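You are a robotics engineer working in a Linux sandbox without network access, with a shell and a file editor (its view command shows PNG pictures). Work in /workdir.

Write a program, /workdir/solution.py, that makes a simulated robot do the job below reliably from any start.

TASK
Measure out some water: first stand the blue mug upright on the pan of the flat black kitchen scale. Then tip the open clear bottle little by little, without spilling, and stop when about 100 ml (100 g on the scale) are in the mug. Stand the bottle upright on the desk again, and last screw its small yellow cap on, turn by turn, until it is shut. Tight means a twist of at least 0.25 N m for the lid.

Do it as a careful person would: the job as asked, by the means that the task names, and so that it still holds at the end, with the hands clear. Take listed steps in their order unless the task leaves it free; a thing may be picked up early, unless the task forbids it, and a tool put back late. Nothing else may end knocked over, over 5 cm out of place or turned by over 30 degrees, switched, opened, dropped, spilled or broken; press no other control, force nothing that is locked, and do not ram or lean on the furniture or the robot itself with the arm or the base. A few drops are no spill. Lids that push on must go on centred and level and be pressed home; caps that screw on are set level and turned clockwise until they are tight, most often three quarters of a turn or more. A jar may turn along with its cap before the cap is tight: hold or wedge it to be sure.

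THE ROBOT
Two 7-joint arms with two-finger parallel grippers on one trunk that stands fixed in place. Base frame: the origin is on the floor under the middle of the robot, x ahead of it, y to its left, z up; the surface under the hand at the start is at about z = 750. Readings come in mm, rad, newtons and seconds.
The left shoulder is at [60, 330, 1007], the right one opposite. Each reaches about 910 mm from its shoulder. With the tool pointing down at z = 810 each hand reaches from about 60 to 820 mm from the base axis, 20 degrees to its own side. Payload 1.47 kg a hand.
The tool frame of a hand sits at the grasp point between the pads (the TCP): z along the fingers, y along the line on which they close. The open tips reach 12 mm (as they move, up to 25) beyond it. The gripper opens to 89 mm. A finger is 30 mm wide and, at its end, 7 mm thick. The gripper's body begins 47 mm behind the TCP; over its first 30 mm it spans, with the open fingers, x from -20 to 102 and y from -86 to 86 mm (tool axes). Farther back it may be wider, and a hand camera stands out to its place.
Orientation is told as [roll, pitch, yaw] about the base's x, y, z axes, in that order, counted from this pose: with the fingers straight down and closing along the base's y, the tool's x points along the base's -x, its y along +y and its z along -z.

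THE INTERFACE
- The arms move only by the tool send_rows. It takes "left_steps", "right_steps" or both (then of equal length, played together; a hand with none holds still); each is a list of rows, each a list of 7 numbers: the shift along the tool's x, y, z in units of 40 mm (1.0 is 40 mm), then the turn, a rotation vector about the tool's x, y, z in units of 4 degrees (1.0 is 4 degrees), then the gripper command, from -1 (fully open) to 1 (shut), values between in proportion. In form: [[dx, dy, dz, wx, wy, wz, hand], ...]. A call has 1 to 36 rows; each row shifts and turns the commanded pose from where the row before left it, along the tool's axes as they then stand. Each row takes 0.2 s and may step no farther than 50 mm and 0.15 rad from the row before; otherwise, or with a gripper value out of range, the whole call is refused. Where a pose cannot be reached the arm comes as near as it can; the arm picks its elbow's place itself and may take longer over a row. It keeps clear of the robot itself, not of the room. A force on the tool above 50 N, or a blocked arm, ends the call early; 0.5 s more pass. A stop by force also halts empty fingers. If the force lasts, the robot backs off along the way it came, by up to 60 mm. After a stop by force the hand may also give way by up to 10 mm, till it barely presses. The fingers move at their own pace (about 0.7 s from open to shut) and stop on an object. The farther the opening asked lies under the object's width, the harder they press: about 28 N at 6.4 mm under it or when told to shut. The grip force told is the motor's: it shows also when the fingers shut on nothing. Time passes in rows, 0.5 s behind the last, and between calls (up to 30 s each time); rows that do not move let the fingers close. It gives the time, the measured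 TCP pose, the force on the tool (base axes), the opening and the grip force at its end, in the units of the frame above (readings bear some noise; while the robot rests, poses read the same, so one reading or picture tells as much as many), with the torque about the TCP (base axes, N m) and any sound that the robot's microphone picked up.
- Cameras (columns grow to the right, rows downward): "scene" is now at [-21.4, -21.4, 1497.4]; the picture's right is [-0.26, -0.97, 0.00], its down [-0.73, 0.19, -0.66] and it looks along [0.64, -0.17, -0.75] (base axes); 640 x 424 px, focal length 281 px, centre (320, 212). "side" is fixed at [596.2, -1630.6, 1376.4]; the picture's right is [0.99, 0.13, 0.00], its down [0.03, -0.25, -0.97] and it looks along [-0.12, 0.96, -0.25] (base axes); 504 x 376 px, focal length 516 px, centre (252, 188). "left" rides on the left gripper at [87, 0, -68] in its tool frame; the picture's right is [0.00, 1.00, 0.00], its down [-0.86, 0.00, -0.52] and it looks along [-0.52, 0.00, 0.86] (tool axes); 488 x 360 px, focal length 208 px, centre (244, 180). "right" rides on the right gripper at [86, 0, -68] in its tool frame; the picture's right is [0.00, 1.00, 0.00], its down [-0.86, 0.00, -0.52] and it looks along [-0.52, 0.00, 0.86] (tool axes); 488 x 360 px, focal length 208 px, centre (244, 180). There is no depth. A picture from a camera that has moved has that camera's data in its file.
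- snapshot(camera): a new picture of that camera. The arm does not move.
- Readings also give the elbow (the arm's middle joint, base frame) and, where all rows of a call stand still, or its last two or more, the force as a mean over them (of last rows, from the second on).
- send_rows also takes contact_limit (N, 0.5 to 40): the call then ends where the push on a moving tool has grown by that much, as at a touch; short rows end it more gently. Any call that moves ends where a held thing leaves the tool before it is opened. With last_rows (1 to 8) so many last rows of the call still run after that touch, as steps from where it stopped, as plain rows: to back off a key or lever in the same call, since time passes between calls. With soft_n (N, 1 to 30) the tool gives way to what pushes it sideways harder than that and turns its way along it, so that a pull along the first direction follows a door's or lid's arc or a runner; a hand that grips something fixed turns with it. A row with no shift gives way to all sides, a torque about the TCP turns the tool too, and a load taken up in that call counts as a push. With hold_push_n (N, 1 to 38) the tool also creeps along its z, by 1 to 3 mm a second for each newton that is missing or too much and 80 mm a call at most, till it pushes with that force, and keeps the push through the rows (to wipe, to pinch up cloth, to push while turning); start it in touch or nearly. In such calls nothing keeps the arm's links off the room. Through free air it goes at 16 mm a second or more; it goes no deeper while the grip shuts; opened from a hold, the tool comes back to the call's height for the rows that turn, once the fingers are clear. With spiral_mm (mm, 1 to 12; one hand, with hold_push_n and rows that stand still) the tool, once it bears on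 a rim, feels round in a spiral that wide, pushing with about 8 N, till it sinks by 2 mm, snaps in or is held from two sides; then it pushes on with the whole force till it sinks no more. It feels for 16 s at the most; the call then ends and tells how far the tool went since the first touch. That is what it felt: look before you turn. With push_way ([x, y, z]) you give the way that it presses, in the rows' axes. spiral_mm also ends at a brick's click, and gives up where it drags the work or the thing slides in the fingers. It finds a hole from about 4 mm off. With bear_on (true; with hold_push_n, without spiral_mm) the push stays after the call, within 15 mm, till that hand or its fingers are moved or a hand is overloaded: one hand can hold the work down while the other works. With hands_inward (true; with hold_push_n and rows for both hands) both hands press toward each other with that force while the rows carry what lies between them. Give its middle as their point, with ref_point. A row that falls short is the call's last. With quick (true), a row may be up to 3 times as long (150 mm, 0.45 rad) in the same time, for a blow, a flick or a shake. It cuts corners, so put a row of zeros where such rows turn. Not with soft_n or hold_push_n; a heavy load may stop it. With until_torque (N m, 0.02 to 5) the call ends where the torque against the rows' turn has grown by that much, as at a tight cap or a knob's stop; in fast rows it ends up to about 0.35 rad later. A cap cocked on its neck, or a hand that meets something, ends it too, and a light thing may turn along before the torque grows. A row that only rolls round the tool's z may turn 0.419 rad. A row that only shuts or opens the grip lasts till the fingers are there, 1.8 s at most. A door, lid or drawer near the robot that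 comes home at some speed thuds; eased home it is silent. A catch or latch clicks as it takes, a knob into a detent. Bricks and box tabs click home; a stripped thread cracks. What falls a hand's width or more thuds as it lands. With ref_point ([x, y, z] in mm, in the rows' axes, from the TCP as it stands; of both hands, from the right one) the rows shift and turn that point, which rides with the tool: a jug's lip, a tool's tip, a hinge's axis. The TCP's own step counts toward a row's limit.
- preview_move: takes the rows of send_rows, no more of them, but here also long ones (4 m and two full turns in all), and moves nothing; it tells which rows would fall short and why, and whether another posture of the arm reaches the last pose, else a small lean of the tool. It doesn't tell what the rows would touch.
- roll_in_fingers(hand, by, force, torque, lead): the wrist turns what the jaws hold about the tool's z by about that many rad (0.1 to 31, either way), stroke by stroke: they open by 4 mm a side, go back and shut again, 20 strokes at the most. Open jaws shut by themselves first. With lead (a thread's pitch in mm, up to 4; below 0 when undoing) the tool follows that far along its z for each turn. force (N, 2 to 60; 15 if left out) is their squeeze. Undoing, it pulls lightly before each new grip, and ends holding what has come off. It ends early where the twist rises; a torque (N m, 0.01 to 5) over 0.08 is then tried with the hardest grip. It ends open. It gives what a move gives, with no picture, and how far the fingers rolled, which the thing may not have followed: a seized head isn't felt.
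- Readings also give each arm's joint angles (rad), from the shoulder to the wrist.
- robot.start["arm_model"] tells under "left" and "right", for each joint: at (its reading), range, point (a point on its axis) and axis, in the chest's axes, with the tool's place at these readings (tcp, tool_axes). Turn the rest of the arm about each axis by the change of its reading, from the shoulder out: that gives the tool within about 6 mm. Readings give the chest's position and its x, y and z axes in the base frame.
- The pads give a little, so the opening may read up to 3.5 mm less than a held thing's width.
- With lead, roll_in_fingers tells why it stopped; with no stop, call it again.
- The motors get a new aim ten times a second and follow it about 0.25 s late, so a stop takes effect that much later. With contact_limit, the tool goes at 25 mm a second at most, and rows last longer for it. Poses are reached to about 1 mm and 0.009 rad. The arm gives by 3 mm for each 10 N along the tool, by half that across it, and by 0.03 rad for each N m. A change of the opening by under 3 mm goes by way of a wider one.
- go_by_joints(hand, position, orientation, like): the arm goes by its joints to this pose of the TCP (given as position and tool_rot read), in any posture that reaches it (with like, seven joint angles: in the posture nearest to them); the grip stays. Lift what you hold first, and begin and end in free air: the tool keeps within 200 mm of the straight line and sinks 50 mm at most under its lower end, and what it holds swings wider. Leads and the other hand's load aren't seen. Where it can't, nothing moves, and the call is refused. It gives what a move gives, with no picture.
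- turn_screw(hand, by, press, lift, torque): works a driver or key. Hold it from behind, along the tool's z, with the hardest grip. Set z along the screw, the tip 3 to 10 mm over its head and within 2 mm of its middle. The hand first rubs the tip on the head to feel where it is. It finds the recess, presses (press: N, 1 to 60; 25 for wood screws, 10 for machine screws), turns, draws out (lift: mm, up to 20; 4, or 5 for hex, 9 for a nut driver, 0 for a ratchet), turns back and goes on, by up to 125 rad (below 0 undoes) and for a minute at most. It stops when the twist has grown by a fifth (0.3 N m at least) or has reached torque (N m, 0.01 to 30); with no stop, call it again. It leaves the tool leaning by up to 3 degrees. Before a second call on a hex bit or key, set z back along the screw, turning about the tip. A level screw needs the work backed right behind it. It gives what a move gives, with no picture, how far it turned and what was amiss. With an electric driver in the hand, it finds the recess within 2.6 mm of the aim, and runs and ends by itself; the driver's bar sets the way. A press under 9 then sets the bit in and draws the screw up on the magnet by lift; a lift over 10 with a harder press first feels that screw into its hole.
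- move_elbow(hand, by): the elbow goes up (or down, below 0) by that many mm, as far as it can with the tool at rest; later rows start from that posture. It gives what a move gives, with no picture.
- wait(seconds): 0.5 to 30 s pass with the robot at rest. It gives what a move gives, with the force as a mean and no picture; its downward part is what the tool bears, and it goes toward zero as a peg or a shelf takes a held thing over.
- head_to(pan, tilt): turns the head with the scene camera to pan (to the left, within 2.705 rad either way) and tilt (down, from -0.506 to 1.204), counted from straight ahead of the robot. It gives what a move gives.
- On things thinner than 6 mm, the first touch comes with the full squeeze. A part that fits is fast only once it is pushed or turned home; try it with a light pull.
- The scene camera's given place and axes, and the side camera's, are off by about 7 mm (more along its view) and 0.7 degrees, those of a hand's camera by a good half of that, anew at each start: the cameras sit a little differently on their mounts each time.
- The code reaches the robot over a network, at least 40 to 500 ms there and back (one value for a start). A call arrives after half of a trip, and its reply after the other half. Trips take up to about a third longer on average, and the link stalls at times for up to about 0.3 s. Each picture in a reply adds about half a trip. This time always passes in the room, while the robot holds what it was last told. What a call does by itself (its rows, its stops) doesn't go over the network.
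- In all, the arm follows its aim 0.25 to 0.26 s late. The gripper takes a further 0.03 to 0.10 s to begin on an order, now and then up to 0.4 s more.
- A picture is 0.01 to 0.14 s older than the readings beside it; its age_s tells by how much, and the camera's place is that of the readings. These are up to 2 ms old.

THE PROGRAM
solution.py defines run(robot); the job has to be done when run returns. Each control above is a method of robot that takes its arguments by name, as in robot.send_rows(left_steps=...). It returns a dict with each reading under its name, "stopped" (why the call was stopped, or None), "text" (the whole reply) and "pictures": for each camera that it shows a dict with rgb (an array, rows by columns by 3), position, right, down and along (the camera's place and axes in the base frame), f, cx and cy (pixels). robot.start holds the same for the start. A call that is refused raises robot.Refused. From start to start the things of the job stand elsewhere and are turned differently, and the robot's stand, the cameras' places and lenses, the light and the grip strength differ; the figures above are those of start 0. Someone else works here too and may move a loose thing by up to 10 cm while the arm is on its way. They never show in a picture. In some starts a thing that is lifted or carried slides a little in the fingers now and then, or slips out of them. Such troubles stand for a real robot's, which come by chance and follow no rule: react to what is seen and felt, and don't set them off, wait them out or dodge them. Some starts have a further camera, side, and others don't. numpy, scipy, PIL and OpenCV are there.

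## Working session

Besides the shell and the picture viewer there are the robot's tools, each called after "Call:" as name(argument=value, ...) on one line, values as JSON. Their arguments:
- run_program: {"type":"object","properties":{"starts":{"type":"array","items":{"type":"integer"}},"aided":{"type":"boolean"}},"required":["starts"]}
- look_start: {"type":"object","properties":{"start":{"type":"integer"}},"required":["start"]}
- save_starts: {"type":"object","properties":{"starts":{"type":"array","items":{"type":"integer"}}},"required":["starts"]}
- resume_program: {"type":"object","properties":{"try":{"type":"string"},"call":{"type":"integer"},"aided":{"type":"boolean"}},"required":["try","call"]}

Start 0 reads:
clock: 0.0
left_position: [337.4, 198.9, 1162.4]
left_tool_rot: [0.0, 0.0, 0.0]
left_ft_force: [0.1, 0.7, 0.0]
left_torque: [0.0, -0.02, 0.0]
left_opening: 89.0
left_gripper_force: 0.1
left_joint angles: [1.101, -0.588, -0.41, 1.948, -0.227, 1.738, -2.426]
left_elbow: [23.4, 447.5, 1275.9]
right_position: [357.4, -160.0, 1099.7]
right_tool_rot: [0.0, 0.0, 0.0]
right_ft_force: [-0.5, -0.4, 0.1]
right_torque: [-0.01, 0.0, -0.02]
right_opening: 88.9
right_gripper_force: 0.0
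right_joint angles: [1.0, -0.49, -0.356, 2.089, -0.166, 1.517, -2.449]
right_elbow: [24.1, -420.6, 1287.0]
chest position: [-0.0, 0.0, 1007.3]
chest axes: [[1.0, -0.0002, 0.0], [0.0002, 1.0, 0.0], [0.0, 0.0, 1.0]]
head pan, tilt: [-0.26, 0.853]
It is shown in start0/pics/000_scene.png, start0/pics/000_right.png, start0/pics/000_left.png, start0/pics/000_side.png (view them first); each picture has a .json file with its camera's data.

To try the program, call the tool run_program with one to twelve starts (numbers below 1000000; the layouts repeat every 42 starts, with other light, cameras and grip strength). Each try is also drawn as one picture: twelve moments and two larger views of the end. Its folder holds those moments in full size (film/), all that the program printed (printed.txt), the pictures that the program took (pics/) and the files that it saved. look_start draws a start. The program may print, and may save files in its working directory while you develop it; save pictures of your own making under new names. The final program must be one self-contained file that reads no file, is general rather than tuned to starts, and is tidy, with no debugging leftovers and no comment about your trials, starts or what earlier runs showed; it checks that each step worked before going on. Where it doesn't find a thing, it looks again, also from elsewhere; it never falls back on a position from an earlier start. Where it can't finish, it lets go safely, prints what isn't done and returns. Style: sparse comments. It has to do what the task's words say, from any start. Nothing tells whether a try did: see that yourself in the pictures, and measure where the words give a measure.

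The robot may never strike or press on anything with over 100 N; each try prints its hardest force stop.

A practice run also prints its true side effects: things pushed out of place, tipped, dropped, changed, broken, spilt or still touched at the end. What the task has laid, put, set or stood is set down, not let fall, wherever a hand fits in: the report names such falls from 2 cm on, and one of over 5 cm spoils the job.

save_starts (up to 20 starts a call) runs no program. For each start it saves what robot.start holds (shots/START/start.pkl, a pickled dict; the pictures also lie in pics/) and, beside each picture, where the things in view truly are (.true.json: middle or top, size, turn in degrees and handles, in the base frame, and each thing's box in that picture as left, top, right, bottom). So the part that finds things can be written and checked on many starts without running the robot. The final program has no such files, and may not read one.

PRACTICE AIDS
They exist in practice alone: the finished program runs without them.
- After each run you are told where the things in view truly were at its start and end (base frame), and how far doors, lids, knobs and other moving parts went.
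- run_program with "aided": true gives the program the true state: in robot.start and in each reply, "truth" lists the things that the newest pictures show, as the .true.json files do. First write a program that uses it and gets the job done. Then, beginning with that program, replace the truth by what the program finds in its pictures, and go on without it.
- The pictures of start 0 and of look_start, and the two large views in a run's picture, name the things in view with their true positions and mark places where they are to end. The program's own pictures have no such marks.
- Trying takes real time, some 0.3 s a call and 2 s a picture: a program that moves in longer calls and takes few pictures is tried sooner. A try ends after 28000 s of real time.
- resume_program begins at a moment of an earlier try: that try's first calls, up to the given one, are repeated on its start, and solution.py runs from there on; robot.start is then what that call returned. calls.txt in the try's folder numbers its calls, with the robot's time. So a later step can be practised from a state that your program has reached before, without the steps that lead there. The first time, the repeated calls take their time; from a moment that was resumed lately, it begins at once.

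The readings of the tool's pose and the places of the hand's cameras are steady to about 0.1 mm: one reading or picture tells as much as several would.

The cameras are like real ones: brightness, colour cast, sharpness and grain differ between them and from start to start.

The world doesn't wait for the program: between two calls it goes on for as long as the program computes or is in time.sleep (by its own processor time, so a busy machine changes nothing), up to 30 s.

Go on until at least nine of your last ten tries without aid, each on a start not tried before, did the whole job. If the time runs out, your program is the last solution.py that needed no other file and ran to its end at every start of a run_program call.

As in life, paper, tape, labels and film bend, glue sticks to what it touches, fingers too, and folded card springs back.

```bash
cd /workdir; ls -laR . | head -50; cat start0/pics/*.json; nproc; free -g; python3 -c "import cv2, scipy, numpy; print(cv2.__version__, scipy.__version__, numpy.__version__)"
```

```text
.:
total 16
drwxr-xr-x  4 agent agent 4096 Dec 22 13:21 .
drwxr-xr-x 22 root  root  4096 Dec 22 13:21 ..
drwxr-xr-x  2 agent agent 4096 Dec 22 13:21 pics
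drwxr-xr-x  3 agent agent 4096 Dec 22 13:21 start0

./pics:
total 8
drwxr-xr-x 2 agent agent 4096 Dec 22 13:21 .
drwxr-xr-x 4 agent agent 4096 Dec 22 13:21 ..

./start0:
total 12
drwxr-xr-x 3 agent agent 4096 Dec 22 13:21 .
drwxr-xr-x 4 agent agent 4096 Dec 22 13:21 ..
drwxr-xr-x 2 agent agent 4096 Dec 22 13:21 pics

./start0/pics:
total 1132
drwxr-xr-x 2 agent agent   4096 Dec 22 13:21 .
drwxr-xr-x 3 agent agent   4096 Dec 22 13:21 ..
-rw-r--r-- 1 agent agent    195 Jan  1  1970 000_left.json
-rw-r--r-- 1 agent agent 254949 Jan  1  1970 000_left.png
-rw-r--r-- 1 agent agent    196 Jan  1  1970 000_right.json
-rw-r--r-- 1 agent agent 234812 Jan  1  1970 000_right.png
-rw-r--r-- 1 agent agent    197 Jan  1  1970 000_scene.json
-rw-r--r-- 1 agent agent 375818 Jan  1  1970 000_scene.png
-rw-r--r-- 1 agent agent    196 Jan  1  1970 000_side.json
-rw-r--r-- 1 agent agent 260197 Jan  1  1970 000_side.png
{"position": [250.9, 199.6, 1229.9], "right": [0.0005, 1.0, -0.0004], "down": [0.8565, -0.0002, 0.5161], "along": [0.5161, -0.0005, -0.8565], "f": 207.6, "cx": 244.0, "cy": 180.0, "age_s": 0.035}{"position": [270.9, -159.8, 1167.4], "right": [0.0007, 1.0, -0.0005], "down": [0.8565, -0.0003, 0.5161], "along": [0.5161, -0.0008, -0.8565], "f": 207.6, "cx": 244.0, "cy": 180.0, "age_s": 0.015}{"position": [-21.4, -21.4, 1497.4], "right": [-0.2568, -0.9665, 0.0], "down": [-0.7284, 0.1935, -0.6572], "along": [0.6352, -0.1687, -0.7537], "f": 281.2, "cx": 320.0, "cy": 212.0, "age_s": 0.021}{"position": [596.2, -1630.6, 1376.4], "right": [0.992, 0.1259, 0.0], "down": [0.0313, -0.2466, -0.9686], "along": [-0.1219, 0.9609, -0.2486], "f": 516.5, "cx": 252.0, "cy": 188.0, "age_s": 0.016}2
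               total        used        free      shared  buff/cache   available
Mem:               3           0           3           0           0           3
Swap:              0           0           0
4.12.0 1.16.1 2.3.5
```

View /workdir/start0/pics/000_scene.png

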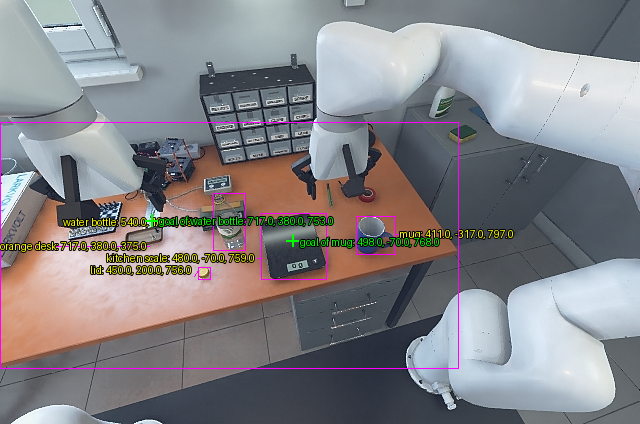

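View /workdir/start0/pics/000_right.png

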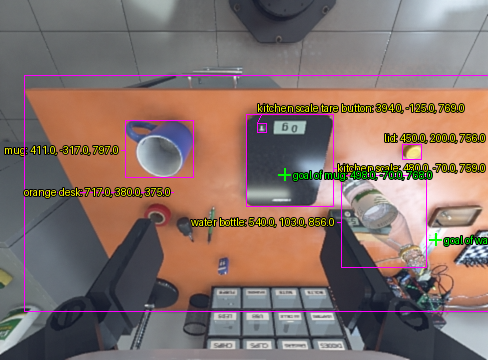

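View /workdir/start0/pics/000_left.png

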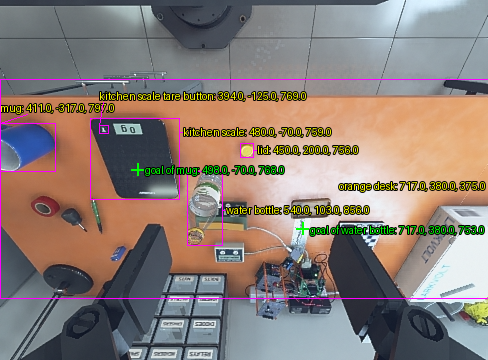

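View /workdir/start0/pics/000_side.png

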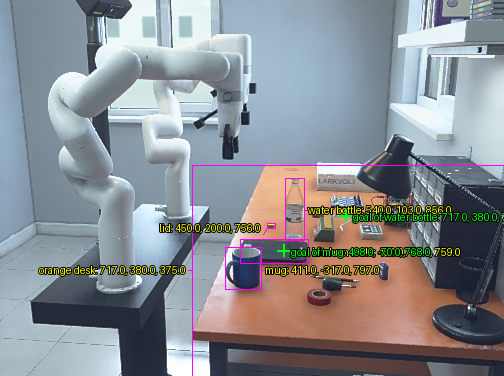

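Call:
save_starts(starts=[0,1,2,3,4,5,6,7,8,9,10,11,12,13,14,15,16,17,18,19])

```text
shots/0: start.pkl, pics/000_scene.true.json, pics/000_right.true.json, pics/000_left.true.json, pics/000_side.true.json
shots/1: start.pkl, pics/000_scene.true.json, pics/000_right.true.json, pics/000_left.true.json, pics/000_side.true.json
shots/2: start.pkl, pics/000_scene.true.json, pics/000_right.true.json, pics/000_left.true.json, pics/000_side.true.json
shots/3: start.pkl, pics/000_scene.true.json, pics/000_right.true.json, pics/000_left.true.json, pics/000_side.true.json
shots/4: start.pkl, pics/000_scene.true.json, pics/000_right.true.json, pics/000_left.true.json, pics/000_side.true.json
shots/5: start.pkl, pics/000_scene.true.json, pics/000_right.true.json, pics/000_left.true.json, pics/000_side.true.json
shots/6: start.pkl, pics/000_scene.true.json, pics/000_right.true.json, pics/000_left.true.json, pics/000_side.true.json
shots/7: start.pkl, pics/000_scene.true.json, pics/000_right.true.json, pics/000_left.true.json, pics/000_side.true.json
shots/8: start.pkl, pics/000_scene.true.json, pics/000_right.true.json, pics/000_left.true.json, pics/000_side.true.json
shots/9: start.pkl, pics/000_scene.true.json, pics/000_right.true.json, pics/000_left.true.json, pics/000_side.true.json
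shots/10: start.pkl, pics/000_scene.true.json, pics/000_right.true.json, pics/000_left.true.json, pics/000_side.true.json
shots/11: start.pkl, pics/000_scene.true.json, pics/000_right.true.json, pics/000_left.true.json, pics/000_side.true.json
shots/12: start.pkl, pics/000_scene.true.json, pics/000_right.true.json, pics/000_left.true.json, pics/000_side.true.json
shots/13: start.pkl, pics/000_scene.true.json, pics/000_right.true.json, pics/000_left.true.json, pics/000_side.true.json
shots/14: start.pkl, pics/000_scene.true.json, pics/000_right.true.json, pics/000_left.true.json, pics/000_side.true.json
shots/15: start.pkl, pics/000_scene.true.json, pics/000_right.true.json, pics/000_left.true.json, pics/000_side.true.json
shots/16: start.pkl, pics/000_scene.true.json, pics/000_right.true.json, pics/000_left.true.json, pics/000_side.true.json
shots/17: start.pkl, pics/000_scene.true.json, pics/000_right.true.json, pics/000_left.true.json, pics/000_side.true.json
shots/18: start.pkl, pics/000_scene.true.json, pics/000_right.true.json, pics/000_left.true.json, pics/000_side.true.json
shots/19: start.pkl, pics/000_scene.true.json, pics/000_right.true.json, pics/000_left.true.json, pics/000_side.true.json
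```

```bash
cd /workdir; ls shots/0/pics; cat shots/0/pics/000_scene.true.json; echo; cat shots/0/pics/000_right.true.json; python3 -c "
import pickle,pprint
d=pickle.load(open('shots/0/start.pkl','rb'))
for k,v in d.items():
    if k=='pictures':
        for c,p in v.items(): print(c,{a:(b if a!='rgb' else (b.shape,b.dtype)) for a,b in p.items()})
    else: print(k); pprint.pprint(v,width=200)
"
```

```text
000_left.json
000_left.png
000_left.true.json
000_right.json
000_right.png
000_right.true.json
000_scene.json
000_scene.png
000_scene.true.json
000_side.json
000_side.png
000_side.true.json
{"time_s": 0.0, "things": [{"name": "mug", "centre": [411.0, -317.0, 797.0], "size": [116.0, 78.0, 95.0], "yaw": -129.0, "tilt": 0, "foot_top_z": [750.0, 845.0], "handles": [[377.0, -359.0, 805.0]], "box": [356, 216, 395, 254]}, {"name": "kitchen scale pan", "top": [498.0, -70.0, 768.0], "size": [146.0, 140.0], "yaw": -90.0}, {"name": "water bottle", "centre": [540.0, 103.0, 856.0], "size": [64.0, 64.0, 213.0], "yaw": -88.0, "tilt": 0, "foot_top_z": [750.0, 963.0], "box": [213, 193, 245, 250]}, {"name": "orange desk", "centre": [717.0, 380.0, 375.0], "size": [1900.0, 773.0, 750.0], "yaw": -90.0, "tilt": 0, "foot_top_z": [0.0, 750.0], "box": [0, 122, 458, 368]}, {"name": "kitchen scale tare button", "centre": [394.0, -125.0, 769.0], "handles": [[394.0, -125.0, 771.0]], "moves": "slides", "axis": [0.0, 0.0, -1.0], "now": -0.0, "shut_open": [0.0, 2.0]}, {"name": "kitchen scale", "centre": [480.0, -70.0, 759.0], "size": [170.0, 220.0, 18.0], "yaw": -90.0, "tilt": 0, "foot_top_z": [750.0, 768.0], "box": [261, 213, 326, 279]}, {"name": "lid", "centre": [450.0, 200.0, 756.0], "size": [32.0, 32.0, 13.0], "yaw": -90.0, "tilt": 0, "foot_top_z": [750.0, 763.0], "box": [198, 267, 210, 279]}]}
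{"time_s": 0.0, "things": [{"name": "mug", "centre": [411.0, -317.0, 797.0], "size": [116.0, 78.0, 95.0], "yaw": -129.0, "tilt": 0, "foot_top_z": [750.0, 845.0], "handles": [[377.0, -359.0, 805.0]], "box": [125, 120, 193, 177]}, {"name": "kitchen scale pan", "top": [498.0, -70.0, 768.0], "size": [146.0, 140.0], "yaw": -90.0}, {"name": "water bottle", "centre": [540.0, 103.0, 856.0], "size": [64.0, 64.0, 213.0], "yaw": -88.0, "tilt": 0, "foot_top_z": [750.0, 963.0], "box": [341, 175, 426, 267]}, {"name": "orange desk", "centre": [717.0, 380.0, 375.0], "size": [1900.0, 773.0, 750.0], "yaw": -90.0, "tilt": 0, "foot_top_z": [0.0, 750.0], "box": [24, 75, 488, 311]}, {"name": "kitchen scale tare button", "centre": [394.0, -125.0, 769.0], "handles": [[394.0, -125.0, 771.0]], "moves": "slides", "axis": [0.0, 0.0, -1.0], "now": -0.0, "shut_open": [0.0, 2.0], "box": [257, 123, 266, 132]}, {"name": "kitchen scale", "centre": [480.0, -70.0, 759.0], "size": [170.0, 220.0, 18.0], "yaw": -90.0, "tilt": 0, "foot_top_z": [750.0, 768.0], "box": [246, 114, 333, 206]}, {"name": "lid", "centre": [450.0, 200.0, 756.0], "size": [32.0, 32.0, 13.0], "yaw": -90.0, "tilt": 0, "foot_top_z": [750.0, 763.0], "box": [402, 144, 421, 159]}]}stopped
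None
text
('clock: 0.0\n'
 'left_position: [337.4, 198.9, 1162.4]\n'
 'left_tool_rot: [0.0, 0.0, 0.0]\n'
 'left_ft_force: [0.1, 0.7, 0.0]\n'
 'left_torque: [0.0, -0.02, 0.0]\n'
 'left_opening: 89.0\n'
 'left_gripper_force: 0.1\n'
 'left_joint angles: [1.101, -0.588, -0.41, 1.948, -0.227, 1.738, -2.426]\n'
 'left_elbow: [23.4, 447.5, 1275.9]\n'
 'right_position: [357.4, -160.0, 1099.7]\n'
 'right_tool_rot: [0.0, 0.0, 0.0]\n'
 'right_ft_force: [-0.5, -0.4, 0.1]\n'
 'right_torque: [-0.01, 0.0, -0.02]\n'
 'right_opening: 88.9\n'
 'right_gripper_force: 0.0\n'
 'right_joint angles: [1.0, -0.49, -0.356, 2.089, -0.166, 1.517, -2.449]\n'
 'right_elbow: [24.1, -420.6, 1287.0]\n'
 'chest position: [-0.0, 0.0, 1007.3]\n'
 'chest axes: [[1.0, -0.0002, 0.0], [0.0002, 1.0, 0.0], [0.0, 0.0, 1.0]]\n'
 'head pan, tilt: [-0.26, 0.853]')
clock
0.0
left_position
[337.4, 198.9, 1162.4]
left_tool_rot
[0.0, 0.0, 0.0]
left_ft_force
[0.1, 0.7, 0.0]
left_torque
[0.0, -0.02, 0.0]
left_opening
89.0
left_gripper_force
0.1
left_joint angles
[1.101, -0.588, -0.41, 1.948, -0.227, 1.738, -2.426]
left_elbow
[23.4, 447.5, 1275.9]
right_position
[357.4, -160.0, 1099.7]
right_tool_rot
[0.0, 0.0, 0.0]
right_ft_force
[-0.5, -0.4, 0.1]
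right_torque
[-0.01, 0.0, -0.02]
right_opening
88.9
right_gripper_force
0.0
right_joint angles
[1.0, -0.49, -0.356, 2.089, -0.166, 1.517, -2.449]
right_elbow
[24.1, -420.6, 1287.0]
chest position
[-0.0, 0.0, 1007.3]
chest axes
[[1.0, -0.0002, 0.0], [0.0002, 1.0, 0.0], [0.0, 0.0, 1.0]]
head pan, tilt
[-0.26, 0.853]
scene {'position': array([ -21.4,  -21.4, 1497.4]), 'right': array([-0.2568, -0.9665,  0.    ]), 'down': array([-0.7284,  0.1935, -0.6572]), 'along': array([ 0.6352, -0.1687, -0.7537]), 'f': 281.2, 'cx': 320.0, 'cy': 212.0, 'age_s': 0.021, 'rgb': ((424, 640, 3), dtype('uint8'))}
right {'position': array([ 270.9, -159.8, 1167.4]), 'right': array([ 7.e-04,  1.e+00, -5.e-04]), 'down': array([ 8.565e-01, -3.000e-04,  5.161e-01]), 'along': array([ 5.161e-01, -8.000e-04, -8.565e-01]), 'f': 207.6, 'cx': 244.0, 'cy': 180.0, 'age_s': 0.015, 'rgb': ((360, 488, 3), dtype('uint8'))}
left {'position': array([ 250.9,  199.6, 1229.9]), 'right': array([ 5.e-04,  1.e+00, -4.e-04]), 'down': array([ 8.565e-01, -2.000e-04,  5.161e-01]), 'along': array([ 5.161e-01, -5.000e-04, -8.565e-01]), 'f': 207.6, 'cx': 244.0, 'cy': 180.0, 'age_s': 0.035, 'rgb': ((360, 488, 3), dtype('uint8'))}
side {'position': array([  596.2, -1630.6,  1376.4]), 'right': array([0.992 , 0.1259, 0.    ]), 'down': array([ 0.0313, -0.2466, -0.9686]), 'along': array([-0.1219,  0.9609, -0.2486]), 'f': 516.5, 'cx': 252.0, 'cy': 188.0, 'age_s': 0.016, 'rgb': ((376, 504, 3), dtype('uint8'))}
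arm_model
{'left': {'at': [1.10218, -0.5887, -0.41085, 1.94761, -0.22689, 1.73887, -2.42601],
          'axis': [[0.0, 0.0, -1.0], [0.8922, 0.4517, 0.0], [0.2508, -0.4954, -0.8317], [0.6679, 0.7105, -0.2218], [-0.7439, 0.6471, -0.1673], [0.6563, 0.7545, 0.0], [0.0, -0.0001, 1.0]],
          'point': [[60.0, 330.0, 0.0], [60.0, 330.0, 0.0], [-13.5, 475.1, 243.7], [23.3, 448.9, 270.4], [280.0, 248.7, 402.2], [280.0, 248.7, 402.2], [337.3, 198.9, 305.1]],
          'range': [[-3.05433, 3.05433], [-2.02458, 2.05949], [-3.05433, 3.05433], [-0.05236, 3.15905], [-3.05433, 3.05433], [-1.65806, 3.10669], [-3.05433, 3.05433]],
          'slides': [False, False, False, False, False, False, False],
          'tcp': [337.3, 198.9, 155.4],
          'tool_axes': [[-1.0, 0.0003, 0.0], [0.0003, 1.0, 0.0], [0.0, 0.0001, -1.0]]},
 'right': {'at': [0.99955, -0.49026, -0.3557, 2.08933, -0.16493, 1.51687, -2.44957],
           'axis': [[0.0, 0.0, 1.0], [-0.8413, 0.5406, 0.0], [-0.2545, -0.3961, 0.8822], [-0.6225, 0.7652, 0.1639], [0.7689, 0.6371, -0.054], [-0.638, 0.77, 0.0], [0.0, 0.0, -1.0]],
           'point': [[60.0, -330.0, 0.0], [60.0, -330.0, 0.0], [-14.6, -446.0, 258.5], [24.3, -419.4, 281.7], [298.9, -208.4, 339.5], [298.9, -208.4, 339.5], [357.5, -159.9, 242.5]],
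           'range': [[-3.05433, 3.05433], [-2.02458, 2.05949], [-3.05433, 3.05433], [-0.05236, 3.15905], [-3.05433, 3.05433], [-1.65806, 3.10669], [-3.05433, 3.05433]],
           'slides': [False, False, False, False, False, False, False],
           'tcp': [357.4, -159.9, 92.7],
           'tool_axes': [[-1.0, 0.0002, 0.0], [0.0002, 1.0, 0.0], [0.0, 0.0, -1.0]]}}
```

Call:
save_starts(starts=[20,21,22,23,24,25,26,27,28,29,30,31,32,33,34,35,36,37,38,39])

```text
shots/20: start.pkl, pics/000_scene.true.json, pics/000_right.true.json, pics/000_left.true.json, pics/000_side.true.json
shots/21: start.pkl, pics/000_scene.true.json, pics/000_right.true.json, pics/000_left.true.json, pics/000_side.true.json
shots/22: start.pkl, pics/000_scene.true.json, pics/000_right.true.json, pics/000_left.true.json, pics/000_side.true.json
shots/23: start.pkl, pics/000_scene.true.json, pics/000_right.true.json, pics/000_left.true.json, pics/000_side.true.json
shots/24: start.pkl, pics/000_scene.true.json, pics/000_right.true.json, pics/000_left.true.json, pics/000_side.true.json
shots/25: start.pkl, pics/000_scene.true.json, pics/000_right.true.json, pics/000_left.true.json, pics/000_side.true.json
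shots/26: start.pkl, pics/000_scene.true.json, pics/000_right.true.json, pics/000_left.true.json, pics/000_side.true.json
shots/27: start.pkl, pics/000_scene.true.json, pics/000_right.true.json, pics/000_left.true.json, pics/000_side.true.json
shots/28: start.pkl, pics/000_scene.true.json, pics/000_right.true.json, pics/000_left.true.json, pics/000_side.true.json
shots/29: start.pkl, pics/000_scene.true.json, pics/000_right.true.json, pics/000_left.true.json, pics/000_side.true.json
shots/30: start.pkl, pics/000_scene.true.json, pics/000_right.true.json, pics/000_left.true.json, pics/000_side.true.json
shots/31: start.pkl, pics/000_scene.true.json, pics/000_right.true.json, pics/000_left.true.json, pics/000_side.true.json
shots/32: start.pkl, pics/000_scene.true.json, pics/000_right.true.json, pics/000_left.true.json, pics/000_side.true.json
shots/33: start.pkl, pics/000_scene.true.json, pics/000_right.true.json, pics/000_left.true.json, pics/000_side.true.json
shots/34: start.pkl, pics/000_scene.true.json, pics/000_right.true.json, pics/000_left.true.json, pics/000_side.true.json
shots/35: start.pkl, pics/000_scene.true.json, pics/000_right.true.json, pics/000_left.true.json, pics/000_side.true.json
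shots/36: start.pkl, pics/000_scene.true.json, pics/000_right.true.json, pics/000_left.true.json, pics/000_side.true.json
shots/37: start.pkl, pics/000_scene.true.json, pics/000_right.true.json, pics/000_left.true.json, pics/000_side.true.json
shots/38: start.pkl, pics/000_scene.true.json, pics/000_right.true.json, pics/000_left.true.json, pics/000_side.true.json
shots/39: start.pkl, pics/000_scene.true.json, pics/000_right.true.json, pics/000_left.true.json, pics/000_side.true.json
```

Call:
save_starts(starts=[40,41,42,43,44,45,46,47,48,49,50,51,52,53,54,55,56,57,58,59])

```text
shots/40: start.pkl, pics/000_scene.true.json, pics/000_right.true.json, pics/000_left.true.json, pics/000_side.true.json
shots/41: start.pkl, pics/000_scene.true.json, pics/000_right.true.json, pics/000_left.true.json, pics/000_side.true.json
shots/42: start.pkl, pics/000_scene.true.json, pics/000_right.true.json, pics/000_left.true.json, pics/000_side.true.json
shots/43: start.pkl, pics/000_scene.true.json, pics/000_right.true.json, pics/000_left.true.json, pics/000_side.true.json
shots/44: start.pkl, pics/000_scene.true.json, pics/000_right.true.json, pics/000_left.true.json, pics/000_side.true.json
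shots/45: start.pkl, pics/000_scene.true.json, pics/000_right.true.json, pics/000_left.true.json, pics/000_side.true.json
shots/46: start.pkl, pics/000_scene.true.json, pics/000_right.true.json, pics/000_left.true.json, pics/000_side.true.json
shots/47: start.pkl, pics/000_scene.true.json, pics/000_right.true.json, pics/000_left.true.json, pics/000_side.true.json
shots/48: start.pkl, pics/000_scene.true.json, pics/000_right.true.json, pics/000_left.true.json, pics/000_side.true.json
shots/49: start.pkl, pics/000_scene.true.json, pics/000_right.true.json, pics/000_left.true.json, pics/000_side.true.json
shots/50: start.pkl, pics/000_scene.true.json, pics/000_right.true.json, pics/000_left.true.json, pics/000_side.true.json
shots/51: start.pkl, pics/000_scene.true.json, pics/000_right.true.json, pics/000_left.true.json, pics/000_side.true.json
shots/52: start.pkl, pics/000_scene.true.json, pics/000_right.true.json, pics/000_left.true.json, pics/000_side.true.json
shots/53: start.pkl, pics/000_scene.true.json, pics/000_right.true.json, pics/000_left.true.json, pics/000_side.true.json
shots/54: start.pkl, pics/000_scene.true.json, pics/000_right.true.json, pics/000_left.true.json, pics/000_side.true.json
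shots/55: start.pkl, pics/000_scene.true.json, pics/000_right.true.json, pics/000_left.true.json, pics/000_side.true.json
shots/56: start.pkl, pics/000_scene.true.json, pics/000_right.true.json, pics/000_left.true.json, pics/000_side.true.json
shots/57: start.pkl, pics/000_scene.true.json, pics/000_right.true.json, pics/000_left.true.json, pics/000_side.true.json
shots/58: start.pkl, pics/000_scene.true.json, pics/000_right.true.json, pics/000_left.true.json, pics/000_side.true.json
shots/59: start.pkl, pics/000_scene.true.json, pics/000_right.true.json, pics/000_left.true.json, pics/000_side.true.json
```

```bash
cd /workdir; mkdir -p dev; cat > dev/common.py <<'E'
import json,pickle,glob,os,numpy as np
def truth(s):
    T={}
    for f in glob.glob(f'/workdir/shots/{s}/pics/*.true.json'):
        for t in json.load(open(f))['things']: T[t['name']]=t
    return T
def start(s): return pickle.load(open(f'/workdir/shots/{s}/start.pkl','rb'))
E
cd dev; python3 -c "
from common import *
for s in range(60):
    T=truth(s); d=start(s)
    m,b,k,l,D=T['mug'],T['water bottle'],T['kitchen scale'],T['lid'],T['orange desk']
    I=lambda v:[int(x) for x in v]
    print(s,'M',I(m['centre']),I(m['size']),int(m['yaw']),m['tilt'],'B',I(b['centre']),I(b['size']),'S',I(k['centre']),I(k['size']),int(k['yaw']),'L',I(l['centre']),I(l['size']),l['tilt'],'D',I(D['centre']),int(D['yaw']),len(T))
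for s in range(0,60,3):
    d=start(s); print(s,d['left_position'],d['right_position'],d['left_tool_rot'],d['head pan, tilt'],d['chest position'],[ (c,p['f']) for c,p in d['pictures'].items()],d['pictures']['scene']['position'])
"
```

```text
0 M [411, -317, 797] [116, 78, 95] -129 0 B [540, 103, 856] [64, 64, 213] S [480, -70, 759] [170, 220, 18] -90 L [450, 200, 756] [32, 32, 13] 0 D [717, 380, 375] -90 7
1 M [587, -328, 797] [116, 78, 95] 84 0 B [588, 38, 856] [64, 64, 213] S [530, -120, 759] [170, 220, 18] -90 L [500, 150, 756] [32, 32, 13] 0 D [767, 330, 375] -90 7
2 M [402, -312, 797] [116, 78, 95] -70 0 B [413, 89, 856] [64, 64, 213] S [480, -70, 759] [170, 220, 18] -90 L [450, 200, 756] [32, 32, 13] 0 D [717, 380, 375] -90 7
3 M [392, -294, 797] [116, 78, 95] -63 0 B [475, 158, 856] [64, 64, 213] S [430, -120, 759] [170, 220, 18] -90 L [400, 150, 756] [32, 32, 13] 0 D [666, 330, 375] -90 7Traceback (most recent call last):
  File "<string>", line 5, in <module>
    m,b,k,l,D=T['mug'],T['water bottle'],T['kitchen scale'],T['lid'],T['orange desk']
                                                            ~^^^^^^^
KeyError: 'lid'
```

```bash
cd /workdir/dev; python3 -c "
from common import *
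for s in range(60):
    T=truth(s); d=start(s)
    I=lambda v:[int(x) for x in v]
    o=[s]
    for n,k in (('M','mug'),('B','water bottle'),('S','kitchen scale'),('L','lid'),('D','orange desk')):
        if k in T: o+=[n,*I(T[k]['centre'])]+([int(T[k]['yaw'])] if n in 'MSD' else [])
        else: o+=[n,None]
    print(*o, 'side' in d['pictures'])
print({tuple(truth(s)[k]['size']) for s in range(60) for k in truth(s) if 'size' in truth(s)[k]})
for s in range(0,60,4):
    d=start(s); print(s,d['left_position'],d['right_position'],d['left_tool_rot'],d['head pan, tilt'],d['chest position'],[ (p['f']) for c,p in d['pictures'].items()],d['pictures']['scene']['position'])
"
```

```text
0 M 411 -317 797 -129 B 540 103 856 S 480 -70 759 -90 L 450 200 756 D 717 380 375 -90 True
1 M 587 -328 797 84 B 588 38 856 S 530 -120 759 -90 L 500 150 756 D 767 330 375 -90 True
2 M 402 -312 797 -70 B 413 89 856 S 480 -70 759 -90 L 450 200 756 D 717 380 375 -90 True
3 M 392 -294 797 -63 B 475 158 856 S 430 -120 759 -90 L 400 150 756 D 666 330 375 -90 True
4 M 388 -212 797 -2 B 500 123 856 S 480 -70 759 -90 L None D 717 380 375 -90 True
5 M 373 -231 797 41 B 345 156 856 S 430 -20 759 -90 L 400 250 756 D 667 430 375 -90 True
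6 M 492 -351 797 -37 B 502 71 856 S 480 -70 759 -90 L 450 200 756 D 717 380 375 -90 True
7 M 453 -349 797 -92 B 586 90 856 S None L 500 200 756 D 767 380 375 -90 True
8 M 464 -397 797 -25 B 509 16 856 S None L 500 150 756 D 767 330 375 -90 True
9 M 430 -250 797 -85 B 491 120 856 S 480 -20 759 -90 L 450 250 756 D 717 430 375 -90 True
10 M 438 -305 797 -133 B 496 70 856 S 480 -120 759 -90 L 450 150 756 D 717 330 375 -90 True
11 M 506 -398 797 -85 B 539 53 856 S 480 -120 759 -90 L 450 150 756 D 717 330 375 -90 True
12 M 410 -353 797 44 B 376 22 856 S 430 -120 759 -90 L 400 150 756 D 667 330 375 -90 True
13 M 478 -300 797 -161 B 428 79 856 S 480 -70 759 -90 L 450 200 756 D 717 380 375 -90 True
14 M 349 -272 797 -101 B 482 103 856 S 430 -70 759 -90 L 400 200 756 D 667 380 375 -90 True
15 M 381 -218 797 -138 B 535 157 856 S 480 -20 759 -90 L None D 717 430 375 -90 True
16 M 422 -309 797 83 B 583 72 856 S None L 500 150 756 D 767 330 375 -90 True
17 M 520 -173 797 10 B 382 197 856 S None L None D 717 430 375 -90 True
18 M 438 -359 797 62 B 359 79 856 S 430 -120 759 -90 L 400 150 756 D 667 330 375 -90 True
19 M 539 -271 797 -55 B 541 116 856 S 530 -70 759 -90 L 500 200 756 D 767 380 375 -90 True
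20 M 420 -298 797 -90 B 485 160 856 S 430 -120 759 -90 L 400 150 756 D 667 330 375 -90 True
21 M 412 -311 797 -163 B 555 88 856 S 480 -70 759 -90 L 450 200 756 D 717 380 375 -90 True
22 M 500 -311 797 -29 B 511 113 856 S 480 -70 759 -90 L 450 200 756 D 717 380 375 -90 True
23 M 519 -360 797 -158 B 530 66 856 S None L 500 200 756 D 767 380 375 -90 True
24 M 479 -208 797 29 B 371 228 856 S 480 -20 759 -90 L 450 250 756 D 717 430 375 -90 True
25 M 435 -303 797 -149 B 532 150 856 S 480 -120 759 -90 L None D 717 330 375 -90 True
26 M 490 -298 797 -43 B 570 43 856 S 530 -120 759 -90 L 500 150 756 D 767 330 375 -90 True
27 M 418 -387 797 26 B 381 36 856 S 430 -120 759 -90 L 400 150 756 D 667 330 375 -90 True
28 M 435 -289 797 -18 B 326 126 856 S 430 -70 759 -90 L 400 200 756 D 666 380 375 -90 True
29 M 399 -303 797 -177 B 477 107 856 S 430 -70 759 -90 L 400 200 756 D 667 380 375 -90 True
30 M 499 -394 797 -49 B 428 51 856 S 530 -120 759 -90 L 500 150 756 D 767 330 375 -90 True
31 M 533 -288 797 -91 B 540 91 856 S 480 -70 759 -90 L 450 200 756 D 717 380 375 -90 True
32 M 391 -206 797 -41 B 312 175 856 S 430 -20 759 -90 L 400 250 756 D 667 430 375 -90 True
33 M 413 -219 797 30 B 371 229 856 S 480 -20 759 -90 L 450 250 756 D 716 430 375 -90 True
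34 M 465 -272 797 -137 B 485 81 856 S 530 -70 759 -90 L 500 200 756 D 767 380 375 -90 True
35 M 403 -319 797 152 B 428 120 856 S 480 -70 759 -90 L 450 200 756 D 717 380 375 -90 True
36 M 451 -238 797 -90 B 413 162 856 S 530 -70 759 -90 L 500 200 756 D 766 380 375 -90 True
37 M 495 -216 797 -74 B 375 221 856 S 480 -20 759 -90 L 450 250 756 D 717 430 375 -90 True
38 M 408 -261 797 -47 B 434 95 856 S 480 -70 759 -90 L 450 200 756 D 717 380 375 -90 True
39 M 482 -346 797 -54 B 551 109 856 S 480 -70 759 -90 L 450 200 756 D 716 380 375 -90 True
40 M 359 -309 797 -80 B 457 57 856 S 430 -120 759 -90 L 400 150 756 D 667 330 375 -90 True
41 M 409 -245 797 -52 B 468 187 856 S 430 -70 759 -90 L 400 200 756 D 667 380 375 -90 True
42 M 411 -317 797 -129 B 540 103 856 S 480 -70 759 -90 L 450 200 756 D 717 380 375 -90 True
43 M 587 -328 797 84 B 588 38 856 S 530 -120 759 -90 L 500 150 756 D 767 330 375 -90 True
44 M 402 -312 797 -70 B 413 89 856 S 480 -70 759 -90 L 450 200 756 D 717 380 375 -90 True
45 M 392 -294 797 -63 B 475 158 856 S 430 -120 759 -90 L 400 150 756 D 667 330 375 -90 True
46 M 388 -212 797 -2 B 500 123 856 S 480 -70 759 -90 L 450 200 756 D 717 380 375 -90 True
47 M 373 -231 797 41 B 345 156 856 S 430 -20 759 -90 L 400 250 756 D 666 430 375 -90 True
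48 M 492 -351 797 -37 B 502 71 856 S 480 -70 759 -90 L 450 200 756 D 717 380 375 -90 True
49 M 453 -349 797 -92 B 586 90 856 S None L None D 767 380 375 -90 True
50 M 464 -397 797 -25 B 509 16 856 S 530 -120 759 -90 L 500 150 756 D 767 330 375 -90 True
51 M 430 -250 797 -85 B 491 120 856 S None L 450 250 756 D 717 430 375 -90 True
52 M 438 -305 797 -133 B 496 70 856 S 480 -120 759 -90 L 450 150 756 D 717 330 375 -90 True
53 M 506 -398 797 -85 B 539 53 856 S 480 -120 759 -90 L 450 150 756 D 717 330 375 -90 True
54 M 410 -353 797 44 B 376 22 856 S 430 -120 759 -90 L 400 150 756 D 667 330 375 -90 True
55 M 478 -300 797 -161 B 428 79 856 S 480 -70 759 -90 L 450 200 756 D 717 380 375 -90 True
56 M 349 -272 797 -101 B 482 103 856 S 430 -70 759 -90 L 400 200 756 D 667 380 375 -90 True
57 M 381 -218 797 -138 B 535 157 856 S 480 -20 759 -90 L 450 250 756 D 716 430 375 -90 True
58 M 422 -309 797 83 B 583 72 856 S 530 -120 759 -90 L 500 150 756 D 766 330 375 -90 True
59 M 520 -173 797 10 B 382 197 856 S 480 -20 759 -90 L 450 250 756 D 717 430 375 -90 True
{(64.0, 64.0, 213.0), (142.0, 12.0, 10.0), (144.0, 70.0, 46.0), (1900.0, 773.0, 750.0), (170.0, 220.0, 18.0), (116.0, 78.0, 95.0), (12.0, 12.0, 22.0), (110.0, 65.0, 14.0), (146.0, 140.0), (32.0, 32.0, 13.0)}
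0 [337.4, 198.9, 1162.4] [357.4, -160.0, 1099.7] [0.0, 0.0, 0.0] [-0.26, 0.853] [-0.0, 0.0, 1007.3] [281.2, 207.6, 207.6, 516.5] [ -21.4  -21.4 1497.4]Traceback (most recent call last):
  File "<string>", line 13, in <module>
    d=start(s); print(s,d['left_position'],d['right_position'],d['left_tool_rot'],d['head pan, tilt'],d['chest position'],[ (p['f']) for c,p in d['pictures'].items()],d['pictures']['scene']['position'])
                                                                                  ~^^^^^^^^^^^^^^^^^^
KeyError: 'head pan, tilt'
```

```bash
cd /workdir/dev; python3 -c "
from common import *
print(start(4)['text'])
for s in range(0,60,1):
    d=start(s); print(s,np.round(d['left_position']),np.round(d['right_position']),d['left_tool_rot'],d['right_tool_rot'],d.get('head pan, tilt'),[ int(p['f']) for c,p in d['pictures'].items()],np.round(d['pictures']['scene']['position']))
" | head -70
```

```text
clock: 0.0
left_position: [351.3, 172.5, 1203.2]
left_tool_rot: [0.0, 0.0, 0.0]
left_ft_force: [0.4, -1.2, -0.6]
left_torque: [0.0, -0.03, -0.04]
left_opening: 88.8
left_gripper_force: 0.0
left_joint angles: [0.806, -0.398, -0.213, 1.73, -0.084, 1.799, -2.552]
left_elbow: [19.2, 387.1, 1298.4]
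right_position: [367.5, -135.7, 1158.6]
right_tool_rot: [0.0, 0.0, 0.0]
right_ft_force: [0.7, 0.4, 0.3]
right_torque: [0.01, -0.01, 0.01]
right_opening: 88.9
right_gripper_force: 0.0
right_joint angles: [1.012, -0.365, -0.337, 1.827, -0.119, 1.66, -2.456]
right_elbow: [44.8, -388.5, 1298.1]
chest position: [0.2, 0.0, 1007.1]
chest axes: [[1.0, -0.0002, 0.0], [0.0002, 1.0, 0.0], [0.0, 0.0, 1.0]]
0 [ 337.  199. 1162.] [ 357. -160. 1100.] [0.0, 0.0, 0.0] [0.0, 0.0, 0.0] [-0.26, 0.853] [281, 207, 207, 516] [ -21.  -21. 1497.]
1 [ 375.  114. 1183.] [ 339. -197. 1120.] [0.0, 0.0, 0.0] [0.0, 0.0, 0.0] None [482, 207, 207, 516] [ 414. -283. 1851.]
2 [ 365.  143. 1184.] [ 365. -142. 1143.] [0.0, 0.0, 0.0] [0.0, 0.0, 0.0] None [346, 207, 207, 488] [ 474.   86. 1919.]
3 [ 362.  150. 1188.] [ 374. -117. 1137.] [0.0, 0.0, 0.0] [0.0, 0.0, 0.0] None [513, 207, 207, 499] [ 457.   75. 2233.]
4 [ 351.  172. 1203.] [ 368. -136. 1159.] [0.0, 0.0, 0.0] [0.0, 0.0, 0.0] None [352, 207, 207, 447] [ 517.  198. 1867.]
5 [ 318.  229. 1158.] [ 387.  -63. 1113.] [0.0, 0.0, 0.0] [0.0, 0.0, 0.0] None [510, 207, 207, 470] [ 630. -155. 1850.]
6 [ 405.  223. 1102.] [ 365. -141. 1109.] [0.0, 0.0, 0.0] [0.0, 0.0, 0.0] None [471, 207, 207, 516] [ 781.   49. 1863.]
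7 [ 352.  173. 1173.] [ 351. -174. 1162.] [0.0, 0.0, 0.0] [0.0, 0.0, 0.0] None [384, 207, 207, 477] [ 602.   41. 1924.]
8 [ 374.  116. 1137.] [ 350. -175. 1204.] [0.0, 0.0, 0.0] [0.0, 0.0, 0.0] None [473, 207, 207, 432] [ 392. -393. 1869.]
9 [ 391.  249. 1194.] [ 367. -136. 1175.] [0.0, 0.0, 0.0] [0.0, 0.0, 0.0] None [330, 207, 207, 446] [ 500.  184. 1897.]
10 [ 354.  166. 1144.] [ 364. -145. 1148.] [0.0, 0.0, 0.0] [0.0, 0.0, 0.0] None [409, 207, 207, 464] [ 491.   63. 1883.]
11 [ 362.  149. 1198.] [ 339. -196. 1181.] [0.0, 0.0, 0.0] [0.0, 0.0, 0.0] None [461, 207, 207, 380] [ 481.   33. 1914.]
12 [ 379.   99. 1140.] [ 345. -185. 1113.] [0.002, 0.0, 0.0] [0.0, 0.0, 0.0] None [449, 207, 207, 516] [ 690.   12. 1861.]
13 [ 337.  198. 1185.] [ 377. -107. 1110.] [0.002, -0.002, 0.0] [0.0, 0.0, 0.0] None [582, 207, 207, 511] [ 325.   60. 2248.]
14 [ 357.  161. 1161.] [ 382.  -88. 1101.] [0.0, 0.0, 0.0] [0.0, 0.0, 0.0] None [474, 207, 207, 460] [ 558.  170. 2235.]
15 [ 311.  238. 1190.] [ 386.  -65. 1155.] [0.0, 0.0, 0.0] [0.0, 0.0, 0.0] None [471, 207, 207, 486] [ 594.  113. 1893.]
16 [ 374.  117. 1177.] [ 360. -154. 1202.] [0.0, 0.0, 0.0] [0.0, 0.0, 0.0] None [541, 207, 207, 488] [ 575.   50. 2253.]
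17 [ 298.  254. 1197.] [ 380.  -93. 1204.] [0.0, 0.0, 0.0] [0.0, 0.0, 0.0] None [386, 207, 207, 393] [ 656.  136. 1856.]
18 [ 364.  145. 1178.] [ 360. -154. 1107.] [0.0, 0.0, 0.0] [0.0, 0.0, 0.0] [-0.262, 1.066] [246, 207, 207, 516] [ -35.  -18. 1481.]
19 [ 408.  219. 1126.] [ 367. -137. 1174.] [0.0, 0.0, 0.0] [0.0, 0.0, 0.0] None [523, 207, 207, 494] [ 628.  105. 2234.]
20 [ 363.  147. 1119.] [ 381.  -92. 1147.] [0.0, 0.0, 0.0] [0.0, 0.0, 0.0] None [523, 207, 207, 516] [ 500.  228. 2203.]
21 [ 343.  190. 1118.] [ 377. -108. 1097.] [0.0, 0.0, 0.0] [0.0, 0.0, 0.0] None [381, 207, 207, 488] [ 733.  187. 1846.]
22 [ 362.  148. 1106.] [ 357. -161. 1099.] [0.0, 0.0, 0.0] [0.0, 0.0, 0.0] None [492, 207, 207, 439] [ 429.  147. 1894.]
23 [ 354.  167. 1146.] [ 346. -183. 1164.] [0.0, 0.0, 0.0] [0.0, 0.0, 0.0] None [317, 207, 207, 476] [ 608.   36. 1917.]
24 [ 356.  296. 1136.] [ 318.  -35. 1160.] [0.0, 0.0, 0.0] [0.0, 0.0, 0.0] None [394, 207, 207, 431] [ 450.  289. 1883.]
25 [ 345.  185. 1204.] [ 359. -157. 1112.] [0.0, 0.0, 0.0] [0.0, 0.0, 0.0] None [532, 207, 207, 481] [ 528.   35. 2232.]
26 [ 376.  109. 1160.] [ 358. -159. 1149.] [-0.001, 0.0, 0.0] [0.0, 0.0, 0.0] None [453, 207, 207, 383] [ 736.   53. 1855.]
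27 [ 361.  151. 1182.] [ 340. -194. 1137.] [0.0, 0.0, 0.0] [0.0, 0.0, 0.0] None [424, 207, 207, 516] [ 353.    9. 1916.]
28 [ 342.  190. 1108.] [ 377. -105. 1185.] [0.0, 0.0, 0.0] [0.0, 0.0, 0.0] None [439, 207, 207, 498] [ 599. -221. 1856.]
29 [ 356.  164. 1097.] [ 363. -146. 1141.] [0.0, 0.0, 0.0] [0.0, 0.0, 0.0] None [582, 207, 207, 446] [ 665. -102. 1850.]
30 [ 376.  108. 1178.] [ 355. -166. 1109.] [0.002, 0.0, 0.0] [0.0, 0.0, 0.0] None [437, 207, 207, 370] [ 722. -316. 1874.]
31 [ 350.  176. 1104.] [ 379.  -97. 1105.] [0.0, 0.0, 0.0] [0.0, 0.0, 0.0] None [418, 207, 207, 497] [ 419. -224. 1862.]
32 [ 381.  309. 1128.] [ 381.  -91. 1179.] [0.0, -0.002, -0.002] [0.0, 0.0, 0.0] None [531, 207, 207, 448] [ 676.   10. 1855.]
33 [ 315.  234. 1185.] [ 320.  -21. 1144.] [0.0, 0.0, 0.0] [0.0, 0.0, 0.0] None [383, 207, 207, 494] [ 398.  302. 1883.]
34 [ 402.  229. 1161.] [ 355. -166. 1112.] [0.0, 0.0, 0.0] [0.0, 0.0, 0.0] None [343, 207, 207, 516] [ 488.  182. 1886.]
35 [ 396.  240. 1150.] [ 369. -131. 1193.] [0.0, -0.002, 0.0] [0.0, 0.0, 0.0] None [495, 207, 207, 516] [ 729.  -11. 1873.]
36 [ 320.  225. 1166.] [ 382.  -84. 1095.] [0.0, 0.0, 0.0] [0.0, 0.0, 0.0] None [499, 207, 207, 502] [ 383.  105. 1896.]
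37 [ 314.  234. 1177.] [ 388.  -52. 1096.] [0.0, 0.0, 0.0] [0.0, 0.0, 0.0] None [454, 207, 207, 399] [ 377.  320. 1876.]
38 [ 358.  159. 1177.] [ 362. -148. 1183.] [0.0, 0.0, 0.0] [0.0, 0.0, 0.0] None [544, 207, 207, 485] [ 635. -133. 1868.]
39 [ 339.  195. 1177.] [ 371. -125. 1162.] [0.002, -0.002, 0.0] [0.0, 0.0, 0.0] None [564, 207, 207, 496] [ 727. -130. 1877.]
40 [ 375.  112. 1186.] [ 361. -151. 1118.] [0.0, -0.002, -0.002] [0.0, 0.0, 0.0] None [375, 207, 207, 477] [ 524.   13. 1888.]
41 [ 329.  212. 1150.] [ 376. -111. 1112.] [0.0, 0.0, 0.0] [0.0, 0.0, 0.0] None [489, 207, 207, 488] [ 444.  124. 2230.]
42 [ 405.  225. 1101.] [ 354. -168. 1159.] [0.0, 0.0, 0.0] [0.0, 0.0, 0.0] [-0.106, 0.932] [289, 207, 207, 507] [ -24.   -8. 1491.]
43 [ 355.  166. 1107.] [ 368. -135. 1106.] [0.0, 0.0, 0.0] [0.0, 0.0, 0.0] None [395, 207, 207, 516] [ 844.   73. 1822.]
44 [ 338.  197. 1189.] [ 360. -155. 1169.] [0.0, 0.0, 0.0] [0.0, 0.0, 0.0] None [331, 207, 207, 497] [ 468.  104. 1917.]
45 [ 341.  193. 1195.] [ 373. -119. 1177.] [0.0, 0.0, 0.0] [0.0, 0.0, 0.0] None [362, 207, 207, 499] [ 519.  197. 1853.]
46 [ 325.  218. 1166.] [ 378. -102. 1155.] [0.0, 0.0, 0.0] [0.0, 0.0, 0.0] None [332, 207, 207, 395] [ 563.  125. 1871.]
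47 [ 369.  280. 1149.] [ 389.  -45. 1189.] [0.0, 0.0, 0.0] [0.0, 0.0, 0.0] None [582, 207, 207, 433] [ 633. -263. 2192.]
48 [ 342.  190. 1180.] [ 356. -164. 1127.] [0.0, 0.0, 0.0] [0.0, 0.0, 0.0] None [582, 207, 207, 487] [ 432.  116. 2266.]
49 [ 365.  142. 1198.] [ 361. -152. 1183.] [0.0, 0.0, 0.0] [0.0, 0.0, 0.0] None [555, 207, 207, 376] [ 601.   46. 2270.]
50 [ 363.  146. 1153.] [ 346. -182. 1135.] [0.0, 0.0, 0.0] [0.0, 0.0, 0.0] None [523, 207, 207, 516] [ 592.  -42. 2278.]
```

```bash
cd /workdir/dev; python3 -c "
from common import *
from PIL import Image
ims=[start(s)['pictures']['scene']['rgb'] for s in (1,4,5,7,17,20)]
print([i.shape for i in ims])
Image.fromarray(np.vstack([np.hstack(ims[i:i+2]) for i in (0,2,4)])).save('m.png')
"
```

```text
[(424, 640, 3), (424, 640, 3), (424, 640, 3), (424, 640, 3), (424, 640, 3), (424, 640, 3)]
```

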